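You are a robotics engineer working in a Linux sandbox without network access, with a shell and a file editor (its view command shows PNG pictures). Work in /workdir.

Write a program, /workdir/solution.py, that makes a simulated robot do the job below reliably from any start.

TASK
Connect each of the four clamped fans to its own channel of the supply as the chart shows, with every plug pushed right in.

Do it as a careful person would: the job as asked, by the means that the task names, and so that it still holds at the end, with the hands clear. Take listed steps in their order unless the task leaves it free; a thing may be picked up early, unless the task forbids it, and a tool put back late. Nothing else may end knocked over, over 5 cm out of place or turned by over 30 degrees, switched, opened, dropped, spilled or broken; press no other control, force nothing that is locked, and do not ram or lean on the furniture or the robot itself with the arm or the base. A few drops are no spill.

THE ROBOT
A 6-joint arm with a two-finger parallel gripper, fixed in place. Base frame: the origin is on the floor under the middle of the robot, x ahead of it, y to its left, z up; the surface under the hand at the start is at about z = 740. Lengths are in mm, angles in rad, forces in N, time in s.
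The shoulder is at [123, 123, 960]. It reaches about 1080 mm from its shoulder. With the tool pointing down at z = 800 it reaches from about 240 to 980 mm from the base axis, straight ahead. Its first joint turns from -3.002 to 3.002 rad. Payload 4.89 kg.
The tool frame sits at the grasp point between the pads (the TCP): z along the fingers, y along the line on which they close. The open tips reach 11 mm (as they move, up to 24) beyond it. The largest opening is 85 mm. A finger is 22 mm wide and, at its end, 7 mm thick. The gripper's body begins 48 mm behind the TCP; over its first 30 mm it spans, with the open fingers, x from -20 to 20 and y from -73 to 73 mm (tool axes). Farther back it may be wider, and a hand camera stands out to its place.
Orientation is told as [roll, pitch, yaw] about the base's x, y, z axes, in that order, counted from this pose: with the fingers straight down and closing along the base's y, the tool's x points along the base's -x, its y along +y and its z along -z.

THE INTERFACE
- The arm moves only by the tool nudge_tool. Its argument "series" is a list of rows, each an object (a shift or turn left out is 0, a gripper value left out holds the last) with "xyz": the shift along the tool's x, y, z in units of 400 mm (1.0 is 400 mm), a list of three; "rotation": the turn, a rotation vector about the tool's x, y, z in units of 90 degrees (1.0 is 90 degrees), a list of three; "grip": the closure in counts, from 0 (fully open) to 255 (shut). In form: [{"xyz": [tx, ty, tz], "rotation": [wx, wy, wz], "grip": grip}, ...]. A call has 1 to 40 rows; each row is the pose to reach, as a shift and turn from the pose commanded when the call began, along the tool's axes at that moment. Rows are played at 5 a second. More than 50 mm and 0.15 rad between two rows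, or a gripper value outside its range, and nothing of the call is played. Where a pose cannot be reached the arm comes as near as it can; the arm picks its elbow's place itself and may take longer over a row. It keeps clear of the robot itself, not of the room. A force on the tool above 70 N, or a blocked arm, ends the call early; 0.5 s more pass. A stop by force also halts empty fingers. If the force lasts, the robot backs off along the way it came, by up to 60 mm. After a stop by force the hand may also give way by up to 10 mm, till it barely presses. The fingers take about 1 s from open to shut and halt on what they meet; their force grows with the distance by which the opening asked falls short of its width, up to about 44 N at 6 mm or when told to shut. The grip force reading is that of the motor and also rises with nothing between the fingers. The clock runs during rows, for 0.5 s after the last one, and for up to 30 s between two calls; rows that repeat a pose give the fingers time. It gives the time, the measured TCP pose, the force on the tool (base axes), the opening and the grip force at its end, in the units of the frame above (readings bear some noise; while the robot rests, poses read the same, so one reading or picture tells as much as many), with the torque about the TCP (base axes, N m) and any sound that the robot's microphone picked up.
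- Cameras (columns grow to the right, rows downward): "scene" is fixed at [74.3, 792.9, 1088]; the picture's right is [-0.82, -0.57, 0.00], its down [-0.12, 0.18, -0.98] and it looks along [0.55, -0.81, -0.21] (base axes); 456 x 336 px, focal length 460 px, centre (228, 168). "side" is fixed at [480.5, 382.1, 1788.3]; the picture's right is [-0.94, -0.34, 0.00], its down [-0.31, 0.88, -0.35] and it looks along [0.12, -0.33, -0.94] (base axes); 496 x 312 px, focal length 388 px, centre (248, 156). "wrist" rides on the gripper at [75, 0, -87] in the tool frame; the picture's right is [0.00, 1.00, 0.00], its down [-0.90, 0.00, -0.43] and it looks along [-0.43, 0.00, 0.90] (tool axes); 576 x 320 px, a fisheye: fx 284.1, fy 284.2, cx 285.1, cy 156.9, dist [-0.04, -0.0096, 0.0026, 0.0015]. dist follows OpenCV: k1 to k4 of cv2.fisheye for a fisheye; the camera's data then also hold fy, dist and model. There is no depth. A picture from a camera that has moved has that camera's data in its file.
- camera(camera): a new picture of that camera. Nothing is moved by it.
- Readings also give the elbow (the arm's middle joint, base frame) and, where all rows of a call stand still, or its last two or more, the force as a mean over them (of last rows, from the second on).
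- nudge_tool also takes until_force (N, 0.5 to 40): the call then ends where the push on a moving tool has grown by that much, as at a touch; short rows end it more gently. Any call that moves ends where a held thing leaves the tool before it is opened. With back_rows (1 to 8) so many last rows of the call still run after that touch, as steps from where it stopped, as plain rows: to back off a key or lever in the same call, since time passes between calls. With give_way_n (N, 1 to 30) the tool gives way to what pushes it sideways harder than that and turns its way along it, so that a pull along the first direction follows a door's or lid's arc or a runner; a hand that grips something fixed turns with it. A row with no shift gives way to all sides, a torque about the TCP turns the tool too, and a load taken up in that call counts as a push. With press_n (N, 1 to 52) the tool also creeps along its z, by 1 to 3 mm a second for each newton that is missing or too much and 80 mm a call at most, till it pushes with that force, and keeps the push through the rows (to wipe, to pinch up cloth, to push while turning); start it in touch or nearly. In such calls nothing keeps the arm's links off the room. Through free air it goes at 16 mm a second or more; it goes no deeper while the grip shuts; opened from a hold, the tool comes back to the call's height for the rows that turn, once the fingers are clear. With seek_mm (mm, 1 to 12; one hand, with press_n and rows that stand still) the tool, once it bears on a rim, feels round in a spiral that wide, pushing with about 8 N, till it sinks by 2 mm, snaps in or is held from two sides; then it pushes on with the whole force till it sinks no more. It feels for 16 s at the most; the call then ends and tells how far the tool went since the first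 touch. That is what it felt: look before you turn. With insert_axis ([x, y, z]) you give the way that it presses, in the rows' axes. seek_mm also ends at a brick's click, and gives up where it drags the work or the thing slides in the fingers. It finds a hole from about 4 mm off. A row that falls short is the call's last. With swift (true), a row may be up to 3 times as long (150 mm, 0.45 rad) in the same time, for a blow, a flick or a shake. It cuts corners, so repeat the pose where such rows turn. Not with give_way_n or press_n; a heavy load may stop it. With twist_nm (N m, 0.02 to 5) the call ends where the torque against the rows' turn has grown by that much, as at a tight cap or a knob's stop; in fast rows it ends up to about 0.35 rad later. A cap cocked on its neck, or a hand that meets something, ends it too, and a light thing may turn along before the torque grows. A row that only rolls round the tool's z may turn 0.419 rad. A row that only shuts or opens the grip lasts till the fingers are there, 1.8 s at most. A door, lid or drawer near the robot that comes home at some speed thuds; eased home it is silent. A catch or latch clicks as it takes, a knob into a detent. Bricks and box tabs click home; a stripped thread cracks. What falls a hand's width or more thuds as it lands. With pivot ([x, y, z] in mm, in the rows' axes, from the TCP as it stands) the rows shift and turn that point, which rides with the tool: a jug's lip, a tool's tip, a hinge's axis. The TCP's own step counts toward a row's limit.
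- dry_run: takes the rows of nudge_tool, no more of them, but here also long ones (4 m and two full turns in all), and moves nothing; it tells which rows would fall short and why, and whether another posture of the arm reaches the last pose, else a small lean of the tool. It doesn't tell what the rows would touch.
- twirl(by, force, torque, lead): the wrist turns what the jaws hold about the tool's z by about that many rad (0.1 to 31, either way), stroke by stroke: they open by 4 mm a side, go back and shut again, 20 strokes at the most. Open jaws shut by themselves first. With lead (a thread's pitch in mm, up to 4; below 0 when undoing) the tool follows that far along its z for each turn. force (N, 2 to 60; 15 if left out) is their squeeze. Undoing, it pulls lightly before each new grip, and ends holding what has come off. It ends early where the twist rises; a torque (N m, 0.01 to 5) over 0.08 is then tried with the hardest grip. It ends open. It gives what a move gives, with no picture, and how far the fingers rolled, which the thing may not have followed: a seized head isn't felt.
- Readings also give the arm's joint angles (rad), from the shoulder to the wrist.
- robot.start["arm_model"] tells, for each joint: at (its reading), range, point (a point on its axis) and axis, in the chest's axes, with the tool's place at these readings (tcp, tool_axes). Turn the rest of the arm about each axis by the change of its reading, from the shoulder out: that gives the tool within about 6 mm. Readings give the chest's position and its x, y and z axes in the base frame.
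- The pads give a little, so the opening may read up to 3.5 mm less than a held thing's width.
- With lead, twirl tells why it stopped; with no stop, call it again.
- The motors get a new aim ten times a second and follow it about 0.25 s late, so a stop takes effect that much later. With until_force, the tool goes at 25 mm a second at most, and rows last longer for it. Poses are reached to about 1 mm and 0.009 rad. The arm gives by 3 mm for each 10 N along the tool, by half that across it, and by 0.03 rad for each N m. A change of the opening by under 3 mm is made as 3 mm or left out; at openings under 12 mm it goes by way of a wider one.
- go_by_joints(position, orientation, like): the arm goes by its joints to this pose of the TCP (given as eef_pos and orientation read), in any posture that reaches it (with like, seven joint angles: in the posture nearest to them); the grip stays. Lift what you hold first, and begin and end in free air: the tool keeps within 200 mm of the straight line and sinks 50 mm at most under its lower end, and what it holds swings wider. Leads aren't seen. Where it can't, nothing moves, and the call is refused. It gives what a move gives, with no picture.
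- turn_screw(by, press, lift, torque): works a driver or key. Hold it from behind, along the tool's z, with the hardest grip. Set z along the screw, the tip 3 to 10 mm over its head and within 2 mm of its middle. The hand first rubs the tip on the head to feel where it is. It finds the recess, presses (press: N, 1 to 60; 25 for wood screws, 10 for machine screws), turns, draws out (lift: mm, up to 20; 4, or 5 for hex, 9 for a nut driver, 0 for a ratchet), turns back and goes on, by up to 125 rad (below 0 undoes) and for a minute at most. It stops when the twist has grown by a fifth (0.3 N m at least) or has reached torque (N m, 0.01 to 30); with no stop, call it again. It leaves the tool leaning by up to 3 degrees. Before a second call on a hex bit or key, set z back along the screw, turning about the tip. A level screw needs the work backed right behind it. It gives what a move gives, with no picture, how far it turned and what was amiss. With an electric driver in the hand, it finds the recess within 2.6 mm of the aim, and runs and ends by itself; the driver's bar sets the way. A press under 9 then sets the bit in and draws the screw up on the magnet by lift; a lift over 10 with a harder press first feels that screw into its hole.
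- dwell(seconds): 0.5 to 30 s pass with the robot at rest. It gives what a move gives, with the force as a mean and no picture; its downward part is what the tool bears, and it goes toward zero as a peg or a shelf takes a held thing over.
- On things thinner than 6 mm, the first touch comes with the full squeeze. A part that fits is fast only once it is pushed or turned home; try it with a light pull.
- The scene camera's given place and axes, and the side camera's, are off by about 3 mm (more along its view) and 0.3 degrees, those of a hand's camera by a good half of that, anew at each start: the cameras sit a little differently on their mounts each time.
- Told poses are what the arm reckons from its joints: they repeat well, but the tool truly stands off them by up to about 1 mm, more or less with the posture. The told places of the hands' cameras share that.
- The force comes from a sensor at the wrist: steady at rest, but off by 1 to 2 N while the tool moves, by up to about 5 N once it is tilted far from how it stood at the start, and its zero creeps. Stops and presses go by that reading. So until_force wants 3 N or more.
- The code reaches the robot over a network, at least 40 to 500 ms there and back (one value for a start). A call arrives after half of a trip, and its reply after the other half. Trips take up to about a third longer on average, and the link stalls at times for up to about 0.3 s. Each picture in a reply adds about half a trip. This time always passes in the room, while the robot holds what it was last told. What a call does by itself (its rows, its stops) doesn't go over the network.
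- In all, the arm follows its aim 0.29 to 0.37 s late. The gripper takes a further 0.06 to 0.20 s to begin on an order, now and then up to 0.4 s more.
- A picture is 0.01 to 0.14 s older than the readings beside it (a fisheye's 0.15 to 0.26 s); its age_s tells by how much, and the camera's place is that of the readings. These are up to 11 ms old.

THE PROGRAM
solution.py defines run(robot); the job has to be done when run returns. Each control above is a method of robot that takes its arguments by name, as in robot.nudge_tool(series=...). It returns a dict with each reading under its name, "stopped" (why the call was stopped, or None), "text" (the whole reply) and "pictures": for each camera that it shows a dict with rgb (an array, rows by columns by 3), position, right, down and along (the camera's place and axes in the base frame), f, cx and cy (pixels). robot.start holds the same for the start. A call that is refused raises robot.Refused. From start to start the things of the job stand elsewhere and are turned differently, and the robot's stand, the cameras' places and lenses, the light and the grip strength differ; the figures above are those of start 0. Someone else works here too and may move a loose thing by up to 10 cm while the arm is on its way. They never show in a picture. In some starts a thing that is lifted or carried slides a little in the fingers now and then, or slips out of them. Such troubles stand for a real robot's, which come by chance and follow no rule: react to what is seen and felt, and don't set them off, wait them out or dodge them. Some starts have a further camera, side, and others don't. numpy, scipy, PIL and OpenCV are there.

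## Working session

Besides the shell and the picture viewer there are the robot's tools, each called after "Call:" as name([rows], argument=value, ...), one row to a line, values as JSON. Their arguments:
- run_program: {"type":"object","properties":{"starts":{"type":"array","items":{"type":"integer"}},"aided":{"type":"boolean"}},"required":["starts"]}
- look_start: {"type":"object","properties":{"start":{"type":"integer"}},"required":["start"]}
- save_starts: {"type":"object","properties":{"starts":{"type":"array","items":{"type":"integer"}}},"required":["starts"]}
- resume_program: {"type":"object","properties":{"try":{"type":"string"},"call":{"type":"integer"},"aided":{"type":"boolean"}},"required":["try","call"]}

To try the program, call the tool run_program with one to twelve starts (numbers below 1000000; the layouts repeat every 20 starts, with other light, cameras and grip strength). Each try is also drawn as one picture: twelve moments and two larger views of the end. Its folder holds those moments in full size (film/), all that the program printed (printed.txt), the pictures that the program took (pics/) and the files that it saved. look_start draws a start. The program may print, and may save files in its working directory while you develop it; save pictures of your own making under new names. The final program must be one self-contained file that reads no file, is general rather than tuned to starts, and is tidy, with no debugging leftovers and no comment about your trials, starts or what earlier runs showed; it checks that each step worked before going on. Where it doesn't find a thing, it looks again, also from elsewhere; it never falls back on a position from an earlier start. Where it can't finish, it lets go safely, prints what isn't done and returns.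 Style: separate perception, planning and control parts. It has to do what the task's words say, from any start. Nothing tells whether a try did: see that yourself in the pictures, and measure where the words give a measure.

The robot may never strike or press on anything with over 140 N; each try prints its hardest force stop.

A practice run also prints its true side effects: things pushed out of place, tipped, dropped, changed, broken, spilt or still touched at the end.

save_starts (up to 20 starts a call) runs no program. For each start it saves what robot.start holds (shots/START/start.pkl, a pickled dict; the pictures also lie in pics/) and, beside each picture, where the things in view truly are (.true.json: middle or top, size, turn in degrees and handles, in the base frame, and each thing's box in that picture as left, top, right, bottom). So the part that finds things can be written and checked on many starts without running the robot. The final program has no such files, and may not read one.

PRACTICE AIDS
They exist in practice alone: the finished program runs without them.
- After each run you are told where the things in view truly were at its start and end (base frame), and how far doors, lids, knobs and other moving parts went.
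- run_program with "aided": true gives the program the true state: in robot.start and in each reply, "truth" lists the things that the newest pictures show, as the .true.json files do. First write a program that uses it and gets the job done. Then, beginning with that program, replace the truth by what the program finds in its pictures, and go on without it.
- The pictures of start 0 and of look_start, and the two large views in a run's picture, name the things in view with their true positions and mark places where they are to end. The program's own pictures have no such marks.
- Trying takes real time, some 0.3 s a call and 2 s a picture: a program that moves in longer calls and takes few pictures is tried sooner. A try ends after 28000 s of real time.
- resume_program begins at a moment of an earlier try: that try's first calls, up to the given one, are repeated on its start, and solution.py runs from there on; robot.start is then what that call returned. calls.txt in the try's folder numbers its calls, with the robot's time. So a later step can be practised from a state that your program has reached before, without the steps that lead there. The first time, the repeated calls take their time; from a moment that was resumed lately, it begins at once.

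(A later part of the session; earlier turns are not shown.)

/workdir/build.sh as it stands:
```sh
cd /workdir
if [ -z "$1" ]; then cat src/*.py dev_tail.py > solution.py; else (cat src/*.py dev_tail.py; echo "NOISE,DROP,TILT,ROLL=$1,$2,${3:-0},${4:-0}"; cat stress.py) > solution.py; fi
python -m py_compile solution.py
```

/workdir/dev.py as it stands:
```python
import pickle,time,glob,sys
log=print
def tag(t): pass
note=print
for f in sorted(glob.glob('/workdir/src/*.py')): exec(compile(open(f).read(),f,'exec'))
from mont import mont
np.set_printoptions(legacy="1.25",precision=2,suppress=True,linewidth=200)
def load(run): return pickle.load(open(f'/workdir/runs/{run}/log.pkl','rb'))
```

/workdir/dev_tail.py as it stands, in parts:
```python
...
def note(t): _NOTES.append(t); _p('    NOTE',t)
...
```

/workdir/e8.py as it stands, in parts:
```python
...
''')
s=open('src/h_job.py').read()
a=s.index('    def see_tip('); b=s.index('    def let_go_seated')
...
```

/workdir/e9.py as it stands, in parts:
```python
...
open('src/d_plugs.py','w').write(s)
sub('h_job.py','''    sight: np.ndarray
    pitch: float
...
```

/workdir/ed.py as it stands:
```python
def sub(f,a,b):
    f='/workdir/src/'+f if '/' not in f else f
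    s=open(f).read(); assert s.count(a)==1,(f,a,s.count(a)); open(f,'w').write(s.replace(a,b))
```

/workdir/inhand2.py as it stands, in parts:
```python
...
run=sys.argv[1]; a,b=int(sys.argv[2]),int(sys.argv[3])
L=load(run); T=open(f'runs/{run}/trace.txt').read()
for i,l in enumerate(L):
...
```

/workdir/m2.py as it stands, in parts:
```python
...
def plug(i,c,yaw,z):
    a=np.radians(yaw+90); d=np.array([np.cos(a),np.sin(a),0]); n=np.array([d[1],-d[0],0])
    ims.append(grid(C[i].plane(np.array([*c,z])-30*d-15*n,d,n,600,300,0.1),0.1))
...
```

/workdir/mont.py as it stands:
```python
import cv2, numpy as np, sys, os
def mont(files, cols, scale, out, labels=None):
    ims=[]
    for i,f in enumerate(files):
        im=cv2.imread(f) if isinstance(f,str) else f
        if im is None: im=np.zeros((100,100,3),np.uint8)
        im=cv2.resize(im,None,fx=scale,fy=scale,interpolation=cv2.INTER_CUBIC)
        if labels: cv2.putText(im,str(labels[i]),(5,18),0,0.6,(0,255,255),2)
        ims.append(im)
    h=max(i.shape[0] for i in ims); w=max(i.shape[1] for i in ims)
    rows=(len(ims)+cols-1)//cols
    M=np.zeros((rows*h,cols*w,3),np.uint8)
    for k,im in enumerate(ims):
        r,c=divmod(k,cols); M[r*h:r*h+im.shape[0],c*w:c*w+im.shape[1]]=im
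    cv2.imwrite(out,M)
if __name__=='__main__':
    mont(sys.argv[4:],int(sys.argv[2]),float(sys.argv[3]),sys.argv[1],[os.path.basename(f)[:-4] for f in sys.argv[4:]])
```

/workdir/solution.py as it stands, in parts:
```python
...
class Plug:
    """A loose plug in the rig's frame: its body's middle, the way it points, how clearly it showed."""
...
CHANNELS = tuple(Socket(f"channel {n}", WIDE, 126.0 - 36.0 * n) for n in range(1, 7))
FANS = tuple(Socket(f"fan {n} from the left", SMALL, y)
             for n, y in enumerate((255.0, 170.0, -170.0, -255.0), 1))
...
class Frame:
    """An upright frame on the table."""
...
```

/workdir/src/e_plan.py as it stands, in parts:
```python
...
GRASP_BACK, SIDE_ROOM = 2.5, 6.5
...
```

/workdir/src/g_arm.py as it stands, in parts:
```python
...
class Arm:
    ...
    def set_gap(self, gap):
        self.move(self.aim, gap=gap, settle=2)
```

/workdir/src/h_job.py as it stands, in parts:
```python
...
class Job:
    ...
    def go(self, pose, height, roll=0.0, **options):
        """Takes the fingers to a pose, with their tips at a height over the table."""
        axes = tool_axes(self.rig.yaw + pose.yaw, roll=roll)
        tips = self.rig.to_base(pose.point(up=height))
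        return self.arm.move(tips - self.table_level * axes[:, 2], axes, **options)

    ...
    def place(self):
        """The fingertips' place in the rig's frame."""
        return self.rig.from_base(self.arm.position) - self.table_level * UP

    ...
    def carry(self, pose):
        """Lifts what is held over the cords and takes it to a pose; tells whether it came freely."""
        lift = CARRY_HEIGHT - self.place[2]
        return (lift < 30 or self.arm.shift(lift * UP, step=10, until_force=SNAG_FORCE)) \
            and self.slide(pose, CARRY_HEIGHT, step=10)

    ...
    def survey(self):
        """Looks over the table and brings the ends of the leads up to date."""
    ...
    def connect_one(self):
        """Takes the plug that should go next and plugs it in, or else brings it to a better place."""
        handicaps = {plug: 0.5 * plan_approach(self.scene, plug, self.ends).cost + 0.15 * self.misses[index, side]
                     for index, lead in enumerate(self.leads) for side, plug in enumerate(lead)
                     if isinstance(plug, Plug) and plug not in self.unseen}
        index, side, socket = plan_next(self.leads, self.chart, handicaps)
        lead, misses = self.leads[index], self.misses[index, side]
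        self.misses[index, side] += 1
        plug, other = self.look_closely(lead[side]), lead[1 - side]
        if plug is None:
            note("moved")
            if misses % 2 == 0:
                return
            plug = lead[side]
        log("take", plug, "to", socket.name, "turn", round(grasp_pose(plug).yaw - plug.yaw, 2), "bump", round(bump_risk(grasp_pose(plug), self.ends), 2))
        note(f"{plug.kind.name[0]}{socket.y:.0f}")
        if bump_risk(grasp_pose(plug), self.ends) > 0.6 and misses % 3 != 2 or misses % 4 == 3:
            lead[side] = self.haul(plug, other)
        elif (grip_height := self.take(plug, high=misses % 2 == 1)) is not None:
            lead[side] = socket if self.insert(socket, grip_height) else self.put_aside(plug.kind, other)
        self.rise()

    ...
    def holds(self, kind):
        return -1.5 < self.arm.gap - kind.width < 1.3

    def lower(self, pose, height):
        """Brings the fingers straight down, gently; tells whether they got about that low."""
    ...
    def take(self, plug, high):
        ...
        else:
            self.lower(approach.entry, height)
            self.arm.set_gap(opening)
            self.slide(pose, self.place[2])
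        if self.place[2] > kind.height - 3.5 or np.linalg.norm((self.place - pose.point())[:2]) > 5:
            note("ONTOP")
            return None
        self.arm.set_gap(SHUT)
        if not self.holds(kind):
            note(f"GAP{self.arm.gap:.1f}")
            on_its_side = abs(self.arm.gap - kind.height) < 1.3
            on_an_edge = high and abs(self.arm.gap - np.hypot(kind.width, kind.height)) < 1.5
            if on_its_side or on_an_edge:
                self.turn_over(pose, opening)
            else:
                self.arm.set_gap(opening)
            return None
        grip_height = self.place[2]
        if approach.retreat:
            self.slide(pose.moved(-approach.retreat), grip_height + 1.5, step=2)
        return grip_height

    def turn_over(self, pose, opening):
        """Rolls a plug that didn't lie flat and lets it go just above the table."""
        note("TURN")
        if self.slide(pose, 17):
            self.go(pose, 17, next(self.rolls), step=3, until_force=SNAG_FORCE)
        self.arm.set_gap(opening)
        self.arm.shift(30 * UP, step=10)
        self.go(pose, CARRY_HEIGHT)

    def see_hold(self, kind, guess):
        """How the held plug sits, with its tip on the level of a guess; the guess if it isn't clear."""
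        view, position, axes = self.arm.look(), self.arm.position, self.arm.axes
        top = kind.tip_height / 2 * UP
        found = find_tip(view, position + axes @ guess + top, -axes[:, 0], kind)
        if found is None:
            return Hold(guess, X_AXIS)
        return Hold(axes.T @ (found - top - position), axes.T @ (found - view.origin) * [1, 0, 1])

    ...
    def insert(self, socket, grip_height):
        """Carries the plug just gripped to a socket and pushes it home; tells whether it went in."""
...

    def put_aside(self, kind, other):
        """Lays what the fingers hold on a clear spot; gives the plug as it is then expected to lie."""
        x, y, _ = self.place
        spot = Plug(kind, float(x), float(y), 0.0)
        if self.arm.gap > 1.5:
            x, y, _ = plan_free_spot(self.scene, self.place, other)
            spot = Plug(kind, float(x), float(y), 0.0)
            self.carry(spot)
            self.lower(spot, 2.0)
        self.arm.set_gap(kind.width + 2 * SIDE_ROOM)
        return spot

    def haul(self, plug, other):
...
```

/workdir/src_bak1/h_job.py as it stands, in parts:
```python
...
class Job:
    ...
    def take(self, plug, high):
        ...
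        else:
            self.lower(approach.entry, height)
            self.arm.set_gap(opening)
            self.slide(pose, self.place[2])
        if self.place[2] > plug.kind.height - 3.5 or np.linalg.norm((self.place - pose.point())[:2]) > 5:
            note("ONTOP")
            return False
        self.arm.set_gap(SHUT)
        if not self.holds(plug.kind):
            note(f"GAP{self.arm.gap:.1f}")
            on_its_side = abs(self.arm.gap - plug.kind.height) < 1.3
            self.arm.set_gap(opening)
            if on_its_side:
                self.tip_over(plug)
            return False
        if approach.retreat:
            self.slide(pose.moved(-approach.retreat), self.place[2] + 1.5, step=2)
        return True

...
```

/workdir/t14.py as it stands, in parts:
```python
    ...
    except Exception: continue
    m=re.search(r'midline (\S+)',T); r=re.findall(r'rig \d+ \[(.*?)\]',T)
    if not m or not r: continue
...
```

View /workdir/v/a.png

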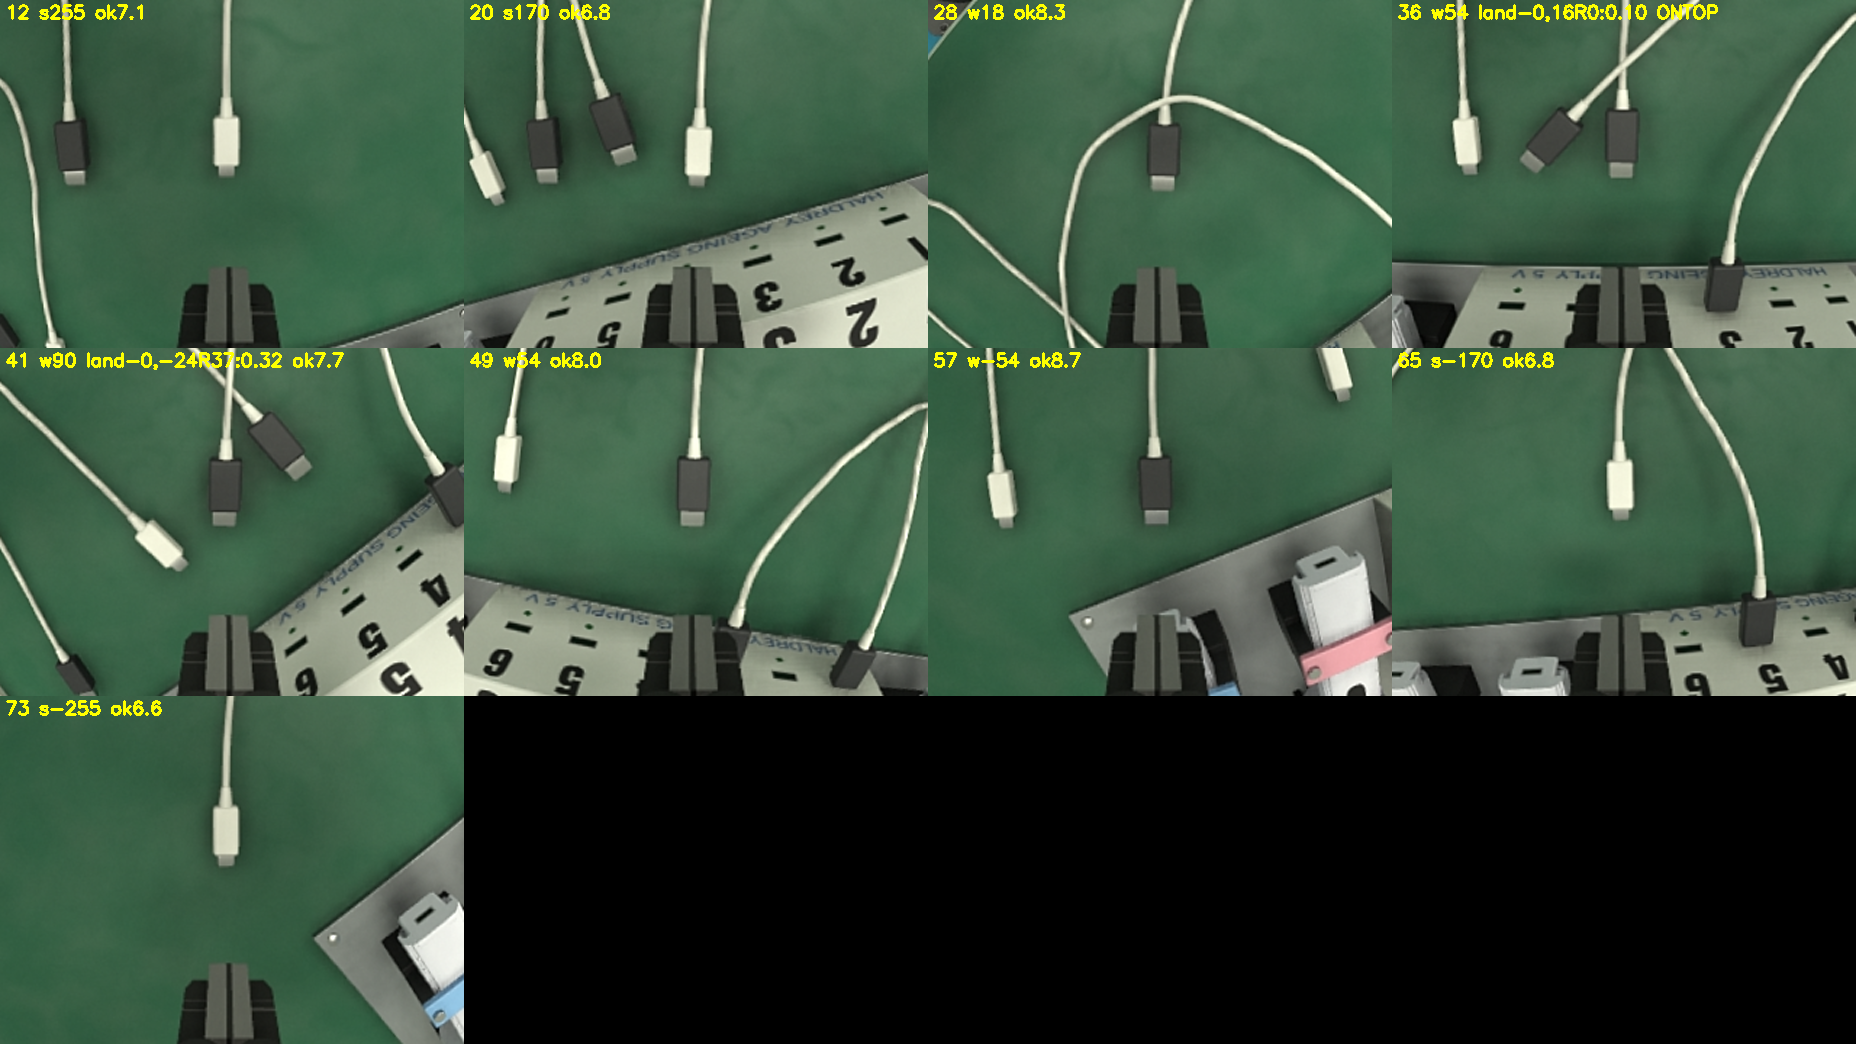

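```bash
cd /workdir && python - <<'EOF'
from ed import sub
s=open('src/h_job.py').read()
a=s.index('    def turn_over('); b=s.index('    def see_hold')
s=s[:a]+s[b:]
open('src/h_job.py','w').write(s)
sub('h_job.py','''        if not self.holds(kind):
            note(f"GAP{self.arm.gap:.1f}")
            on_its_side = abs(self.arm.gap - kind.height) < 1.3
            on_an_edge = high and abs(self.arm.gap - np.hypot(kind.width, kind.height)) < 1.5
            if on_its_side or on_an_edge:
                self.turn_over(pose, opening)
            else:
                self.arm.set_gap(opening)
            return None
''','''        on_its_side = abs(self.arm.gap - kind.height) < 1.3
        on_an_edge = high and abs(self.arm.gap - np.hypot(kind.width, kind.height)) < 1.5
        if not (self.holds(kind) or on_its_side or on_an_edge):
            note(f"GAP{self.arm.gap:.1f}")
            self.arm.set_gap(opening)
            return None
''')
sub('h_job.py','''            lead[side] = socket if self.insert(socket, grip_height) else self.put_aside(plug.kind, other)
''','''            if not self.holds(plug.kind):
                note(f"TURN{self.arm.gap:.1f}")
                lead[side] = self.put_aside(plug.kind, other, next(self.rolls))
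            elif self.insert(socket, grip_height):
                lead[side] = socket
            else:
                lead[side] = self.put_aside(plug.kind, other)
''')
sub('h_job.py','''    def put_aside(self, kind, other):
        """Lays what the fingers hold on a clear spot; gives the plug as it is then expected to lie."""
''','''    def put_aside(self, kind, other, roll=0.0):
        """Lays what the fingers hold on a clear spot; gives the plug as it is then expected to lie.

        With a roll, a plug that was gripped on its side or edge is tipped so that it falls flat.
        """
''')
sub('h_job.py','''            self.carry(spot)
            self.lower(spot, 2.0)
        self.arm.set_gap(kind.width + 2 * SIDE_ROOM)
        return spot
''','''            if self.carry(spot) and self.lower(spot, 17.0 if roll else 2.0) and roll:
                self.go(spot, 17.0, roll, step=3)
            elif self.place[2] > 8:
                spot = replace(spot, x=float(min(self.place[0], -60)), y=float(self.place[1]))
                self.lower(spot, 2.0)
        self.arm.set_gap(kind.width + 2 * SIDE_ROOM)
        return spot
''')
EOF
grep -n "supply\|   rig \|table" runs/030_start163/trace.txt | cut -c1-200; grep -n -B3 "pic 124 " runs/030_start163/trace.txt | cut -c1-200; grep -n -B9 "pic 124 " runs/030_start163/trace.txt | head -3 | cut -c1-100; sed -n '1,3p;400,416p' runs/030_start163/calls.txt | cut -c1-100
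```

```text
3:    supply Frame(x=835.2251098510374, y=48.80118041597582, yaw=0.0) 0.9039804935455322
16:    rig 32 [ 4.36  3.09 -1.12  2.13  1.39  2.73  4.   -1.21 -1.35] 0.44860071331235585
31:    table 23.799999999999955 midline 1.999999999999936
549-    leads (-156,42,24;1.09) [255] | [-54] [-255] | [54] [-170] | [90] [170] set()
550-    plan [(1.33, 0, 0, 18.0)]
551-[420] t=755.7 [707.1, 104.2, 867.2] [0.0, 0.002, 0.419] F[0.1, -0.1, -0.8] gap 0.0  
552:[421] pic 124 hover
543-[414] t=746.5 [584.4, -117.3, 1082.1] [0.001, 0.045, 0.002] F[0.1, 0.1, 0.3] gap 85.1  
544-[415] pic 121 survey
545-[416] t=749.2 [584.9, 222.1, 1083.5] [0.001, 0.045, 0.002] F[0.0, -0.6, -0.5] gap 85.1  
1 2.5 s nudge_tool
2 2.6 s camera
3 5.6 s nudge_tool
400 714.9 s nudge_tool
401 719.5 s nudge_tool
402 721.2 s nudge_tool
403 723.1 s nudge_tool
404 723.2 s camera
405 727.0 s nudge_tool
406 730.3 s nudge_tool
407 732.9 s nudge_tool
408 736.2 s nudge_tool
409 738.1 s nudge_tool
410 739.9 s nudge_tool
411 741.9 s nudge_tool
412 744.4 s nudge_tool
413 744.5 s camera
414 746.5 s nudge_tool
415 746.6 s camera
416 749.2 s nudge_tool
```

```bash
cd /workdir && python - <<'EOF'
from ed import sub
sub('h_job.py','''            if self.carry(spot) and self.lower(spot, 17.0 if roll else 2.0) and roll:
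                self.go(spot, 17.0, roll, step=3)
            elif self.place[2] > 8:
                spot = replace(spot, x=float(min(self.place[0], -60)), y=float(self.place[1]))
                self.lower(spot, 2.0)
''','''            if not (self.carry(spot) and roll):
                self.lower(spot, 2.0)
            elif self.lower(spot, 17.0):
                self.go(spot, 17.0, roll, step=3)
''')
EOF
cat > resume.py <<'EOF'
import sys,re,numpy as np,os
run,call=sys.argv[1],int(sys.argv[2])
T=open(f'runs/{run}/trace.txt').read()
sx,sy,syaw=map(float,re.findall(r'supply Frame\(x=(.*?), y=(.*?), yaw=(.*?)\)',T)[-1])
v=[float(x) for x in re.findall(r'rig \d+ \[(.*?)\]',T)[-1].split()]
tl,mid=re.search(r'table (\S+) midline (\S+)',T).groups()
leads=re.search(r'leads (.*) (set|\{)',T[T.index(f'[{call}] '):]).group(1)
out=[]
for l in leads.split(' | '):
    e=[]
    for k,t in zip(('WIDE','SMALL'),l.split()):
        if t[0]=='[': e.append(f"[s for s in CHANNELS+FANS if s.y=={t[1:-1]}][0]")
        else:
            x,y,a=t[1:].split(';')[0].split(','); e.append(f"Plug({k},{x}.,{y}.,np.radians({a}))")
    out.append('['+','.join(e)+']')
os.system('sh build.sh')
open('solution.py','a').write(f'''
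def _rr(s):
    s.rig=Frame({sx+v[0]},{sy+v[1]},{syaw+v[2]/1000}); s.arm.mount=np.array({v[3:]})*[1,1,1,.001,.001,.001]
    s.chart=dict(zip(FANS,[CHANNELS[i-1] for i in (3,1,2,5)])); s.table_level={tl}; s.midline={mid}
def _sl(s):
    s.leads=[{','.join(out)}]; s.survey()
Job.read_rig=_rr; Job.sort_leads=_sl; Job.feel_table=lambda s:None
''')
print(leads)
EOF
python resume.py 030_start163 411
```

```text
(-156,42,24;1.09) [255] | [-54] [-255] | [54] [-170] | [90] [170]
```

Call:
resume_program(try="030_start163", call=411, aided=true)

```text
start 163: the program ran to its end; ended at 1123 s after 212 calls; force stops 0; side effects: none; picture: runs/036_start163/film.png
truly, at the start (base frame, mm): charging lead middle [594.0, 244.0, 744.0]; wide plug middle [717.0, 227.0, 746.0], turned -78.0 degrees; small plug middle [701.0, 310.0, 744.0], turned -78.0 degrees; charging lead middle [611.0, 180.0, 742.0]; wide plug middle [703.0, 95.0, 745.0], turned -112.0 degrees; small plug middle [735.0, 172.0, 744.0], turned -110.0 degrees; charging lead middle [622.0, -69.0, 742.0]; wide plug middle [718.0, 11.0, 745.0], turned -70.0 degrees; small plug middle [746.0, -69.0, 744.0], turned -70.0 degrees; charging lead middle [620.0, -242.0, 742.0]; wide plug middle [701.0, -146.0, 745.0], turned -60.0 degrees; small plug middle [743.0, -219.0, 744.0], turned -60.0 degrees
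truly, at the end (base frame, mm): charging lead middle [712.0, 187.0, 764.0]; wide plug middle [825.0, 140.0, 786.0], turned -90.0 degrees; small plug middle [825.0, 220.0, 794.0], turned -90.0 degrees; charging lead middle [740.0, 162.0, 772.0]; wide plug middle [825.0, 68.0, 785.0], turned -90.0 degrees; small plug middle [825.0, 305.0, 794.0], turned -90.0 degrees; charging lead middle [723.0, -12.0, 763.0]; wide plug middle [825.0, 104.0, 785.0], turned -90.0 degrees; small plug middle [825.0, -120.0, 794.0], turned -90.0 degrees; charging lead middle [719.0, -106.0, 765.0]; wide plug middle [825.0, -4.0, 786.0], turned -90.0 degrees; small plug middle [825.0, -205.0, 794.0], turned -90.0 degrees; channel chart middle [1123.0, 57.0, 873.0], turned -90.0 degrees
All four fans are connected as the chart shows.
real 297 cpu 16
w18 GAP20.0 w18 TURN20.0 w18 land0,0R32:0.20 GAP20.0 w18 HAUL w18 land-24,-0R0:0.52 ONTOP w18 land-12,-0R32:0.26 ok8.1
```

```bash
cd /workdir && cat > t18.py <<'EOF'
exec(open('dev.py').read())
import os,re
res=collections.defaultdict(list)
for run in sorted(os.listdir('runs')):
    try: L=load(run); T=open(f'runs/{run}/trace.txt').read()
    except Exception: continue
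    m=re.search(r'supply Frame\(x=(.*?), y=(.*?),',T)
    if not m: continue
    c=[tuple(t['centre'])+(t['yaw'],) for l in L for t in (l['truth'] or []) if 'chart' in t['name']]
    names={t['name'] for l in L for t in (l['truth'] or [])}
    s=int(run.split('start')[1]); res[s%20].append((s,list(dict.fromkeys(c))))
for k in sorted(res): print(k,res[k])
print(names)
EOF
python t18.py | sed 's/\.0//g' | cut -c1-260; python final.py -v
```

```text
0 [(0, [(1021, 50, 873, -90)]), (0, [(1021, 50, 873, -90)]), (100, [(1021, 50, 873, -90)]), (140, [(1021, 50, 873, -90)]), (160, [(1021, 50, 873, -90)])]
1 [(1, [(971, -50, 873, -90)]), (1, [(971, -50, 873, -90)]), (1, [(971, -50, 873, -90)]), (121, [(971, -50, 873, -90)]), (161, [(971, -50, 873, -90)])]
2 [(2, [(971, 100, 873, -90)]), (102, [(971, 100, 873, -90)]), (142, [(971, 100, 873, -90)])]
3 [(3, [(1123, 57, 873, -90)]), (103, [(1123, 57, 873, -90)]), (123, [(1123, 57, 873, -90)]), (163, [(1123, 57, 873, -90)])]
4 [(4, [(1021, 0, 873, -90)]), (104, [(1021, 0, 873, -90)]), (124, [(1021, 0, 873, -90)]), (164, [(1021, 0, 873, -90)])]
5 [(5, [(1121, 0, 873, -90)]), (105, [(1121, 0, 873, -90)]), (125, [(1121, 0, 873, -90)]), (145, [(1121, 0, 873, -90)])]
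6 [(6, [(971, -50, 873, -90)]), (126, [(971, -50, 873, -90)]), (166, [(971, -50, 873, -90)])]
7 [(107, [(1121, 0, 873, -90)]), (107, [(1121, 0, 873, -90)]), (167, [(1121, 0, 873, -90)])]
8 [(108, [(1071, -50, 873, -90)]), (168, [(1071, -50, 873, -90)])]
9 [(109, [(1173, -106, 873, -90)])]
10 [(10, [(1071, 0, 873, -90)]), (110, [(1071, 0, 873, -90)]), (170, [(1071, 0, 873, -90)])]
11 [(11, [(1171, -50, 873, -90)]), (111, [(1171, -50, 873, -90)])]
12 [(12, [(1071, -50, 873, -90)]), (112, [(1071, -50, 873, -90)]), (132, [(1071, -50, 873, -90)]), (152, [(1071, -50, 873, -90)])]
13 [(13, [(1121, 68, 873, -90)]), (113, [(1121, 68, 873, -90)]), (113, [(1121, 68, 873, -90)])]
14 [(14, [(1121, 100, 873, -90)]), (114, [(1121, 100, 873, -90)])]
15 [(15, [(1021, 50, 873, -90)]), (115, [(1021, 50, 873, -90)]), (135, [(1021, 50, 873, -90)])]
16 [(16, [(1021, 50, 873, -90)]), (116, [(1021, 50, 873, -90)]), (136, [(1021, 50, 873, -90)])]
17 [(17, [(971, -100, 873, -90)]), (17, [(971, -100, 873, -90)]), (137, [(971, -100, 873, -90)])]
18 [(18, [(1121, 0, 873, -90)]), (118, [(1121, 0, 873, -90)]), (138, [(1121, 0, 873, -90)])]
19 [(19, [(1021, 50, 873, -90)]), (19, [(1021, 50, 873, -90)])]
{'small plug', 'channel chart', 'wide plug', 'charging lead'}
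lines 1233 long 24 [(334, 111), (339, 115), (384, 115), (412, 119), (441, 114), (462, 116), (558, 113), (569, 126), (582, 117), (682, 123), (715, 112), (720, 117), (725, 111), (726, 114), (730, 124), (732, 129), (733, 117), (744, 126), (936, 122), (989, 115), (1004, 114), (1061, 118), (1150, 113), (1198, 136)]Traceback (most recent call last):
  File "/workdir/final.py", line 30, in <module>
    assert not re.search(r"\b(log|tag|note)\(", text)
           ^^^^^^^^^^^^^^^^^^^^^^^^^^^^^^^^^^^^^^^^^^
AssertionError
```

```bash
cd /workdir && sed -i 's/re.search(r"\\b(log|tag|note)\\(", text)/re.search(r"(?<![.\\w])(log|tag|note)\\(", text)/' final.py && python final.py && awk 'length>105 {print FILENAME":"FNR": "$0}' src/*.py | grep -v "log(\|note(\|#DEV"
```

```text
lines 1233 long 24 
src/a_head.py:93:         on_body = (abs(ahead) < self.kind.length / 2 + BOOT_LENGTH + margin) & (aside < self.kind.width / 2)
src/c_rig.py:129:     white = median_colour(rig_view, rig.to_base(lattice([45, 0, SUPPLY_TOP], X_AXIS, near, Y_AXIS, 20 * near)))
src/c_rig.py:134:     points = rig.to_base(lattice(CHART_FOOT, slope, np.arange(200, -20, -1.0), Y_AXIS, np.arange(280, -280, -1.0)))
src/c_rig.py:138:     _, _, stats, _ = cv2.connectedComponentsWithStats(np.uint8(ndimage.binary_opening(dark, iterations=4)))
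src/d_plugs.py:22:             weight = layers[..., SEEN:] * (300 / np.linalg.norm(points - view.origin, axis=-1, keepdims=True)) ** 4
src/d_plugs.py:50:         near = [self.filled(lattice(socket.tail + z * UP, X_AXIS, np.arange(-14.0, 1, 2), Y_AXIS, np.arange(-9.0, 10)))
src/d_plugs.py:80:     pattern[DARK if kind is WIDE else LIGHT] = patch(-end, end, -9, side) - 0.6 * patch(-end, end, side, side + 5)
src/d_plugs.py:99:     for row, column in sorted(np.argwhere((best > 0.55) & (best == ndimage.maximum_filter(best, 5))).tolist(),
src/d_plugs.py:101:         plug = Plug(kind, float(xs[row]), float(ys[column]), float(best_yaw[row, column]), float(best[row, column]))
src/d_plugs.py:129:         places = np.repeat(places, len(turns), axis=0) + step * np.column_stack([np.cos(ways), np.sin(ways)])
src/d_plugs.py:143:         misfit = (np.sum((places[:, None] - tails) ** 2, axis=2) / 9 + (wrap(ways[:, None] - yaws) / 0.4) ** 2
src/d_plugs.py:198:     strip = view.sample(view.grey, lattice(middle, forward, along, np.cross(UP, forward), np.linspace(-1, 1, 5)))
src/d_plugs.py:209:     points = lattice(position + axes @ [FINGER_WIDTH / 2, 0, FINGER_TIP], axes[:, 2], np.arange(-9.0, -4), axes[:, 1], across)
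src/d_plugs.py:210:     profile = ndimage.gaussian_filter1d(np.median(view.sample(view.rgb[..., 0], points), axis=0), 2, order=1)
src/d_plugs.py:211:     return float(across[np.argmax(profile * (across < -3))] + across[np.argmin(profile * (across > 3))]) / 2
src/e_plan.py:11: RIG_FRONT = np.array([[0.0, y, z] for y in np.arange(-280.0, 281, 5) for z in (50.0, 85.0 if abs(y) < 120 else 70.0)]
src/e_plan.py:18:     ahead, aside, height = offset @ heading(pose.yaw), offset @ heading(pose.yaw + np.pi / 2), points[:, 2]
src/e_plan.py:100:             taking = sum(hindrance(plug, each) for each in state) + 3 * (grasp_pose(plug).yaw - plug.yaw) ** 2
src/e_plan.py:111:     options = [(cost + handicaps[plug], step) for cost, plug, step in steps(tuple(map(tuple, leads))) if plug in handicaps]
src/e_plan.py:145:     low, raised = (cells & (points[..., 0] < PLATE_FRONT - 16) for cells in scene.clutter(points, besides=plug))
src/e_plan.py:150:         inside = cells[np.ix_(abs(span - ahead) < FINGER_WIDTH / 2 + margin, abs(span - left) < half_width + margin)]
src/e_plan.py:155:         return (share(raised, ahead, left, FINGER_DEPTH, 2) + 0.3 * share(raised, ahead, left, FINGER_DEPTH, 8)
src/e_plan.py:156:                 + wrong_side + np.hypot(ahead - entry, left) / 200 + 2 * bump_risk(pose.moved(ahead, left), ends))
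src/e_plan.py:160:                front: 0.15 + covered + 0.6 * share(low, front, 0, FINGER_DEPTH, 1) + 2 * bump_risk(pose.moved(front), ends)}
src/e_plan.py:162:     landing = min(itertools.product(entry + np.arange(-48, 37, 12), np.arange(-48, 49, 8)), key=lambda spot: landing_cost(*spot))
src/e_plan.py:163:     return Approach(entries[entry] + landing_cost(*landing) + 0.2 * covered, pose.moved(*landing), pose.moved(entry),
src/e_plan.py:174:                                             heading(pose.yaw + np.pi / 2), np.arange(-18.0, 19, 1.5)), besides=pose.moved(45))
src/e_plan.py:175:         options.append((2 * bump_risk(hand, ends) + min(1, raised.sum() / 20) + 0.5 * min(1, low.sum() / 20)
src/h_job.py:97:             self.arm.move(self.rig.to_base(np.add([x, y, z], offset)), tool_axes(self.rig.yaw + yaw, lean), gap=WIDE_OPEN)
src/h_job.py:138:         self.midline = float(np.clip(find_midline(self.arm.look(), self.arm.position, self.arm.axes), -3, 3))
src/h_job.py:155:                 known = [lead[side] if isinstance(lead[side], Plug) else fallen_from(lead[side]) for lead in loose]
src/h_job.py:171:         handicaps = {plug: 0.5 * plan_approach(self.scene, plug, self.ends).cost + 0.15 * self.misses[index, side]
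src/h_job.py:236:         if self.place[2] > 30 or approach.landing != approach.entry and not self.slide(approach.entry, self.place[2]):
src/h_job.py:281:         hold = self.see_hold(kind, np.array([-GRASP_BACK - kind.length / 2 - kind.tip_length, self.midline,
src/h_job.py:300:                 self.arm.move(self.arm.aim, tool_axes(self.rig.yaw, max(LEAN_OFFSETS[jams] - pitch, -0.09)))
src/h_job.py:318:         """Touches the rim beside a socket to learn where the tip really is; gives the plug's pitch, too."""
src/h_job.py:343:             self.bring_tip(hold, target + (socket.kind.tip_length + 10) * X_AXIS, step=1, until_force=PUSH_FORCE)
src/h_job.py:394:             pose, height = Plug(kind, -kind.length / 2 - GRASP_BACK - 1, socket.y - self.midline, 0.0), socket.spot[2] - kind.height / 2
```

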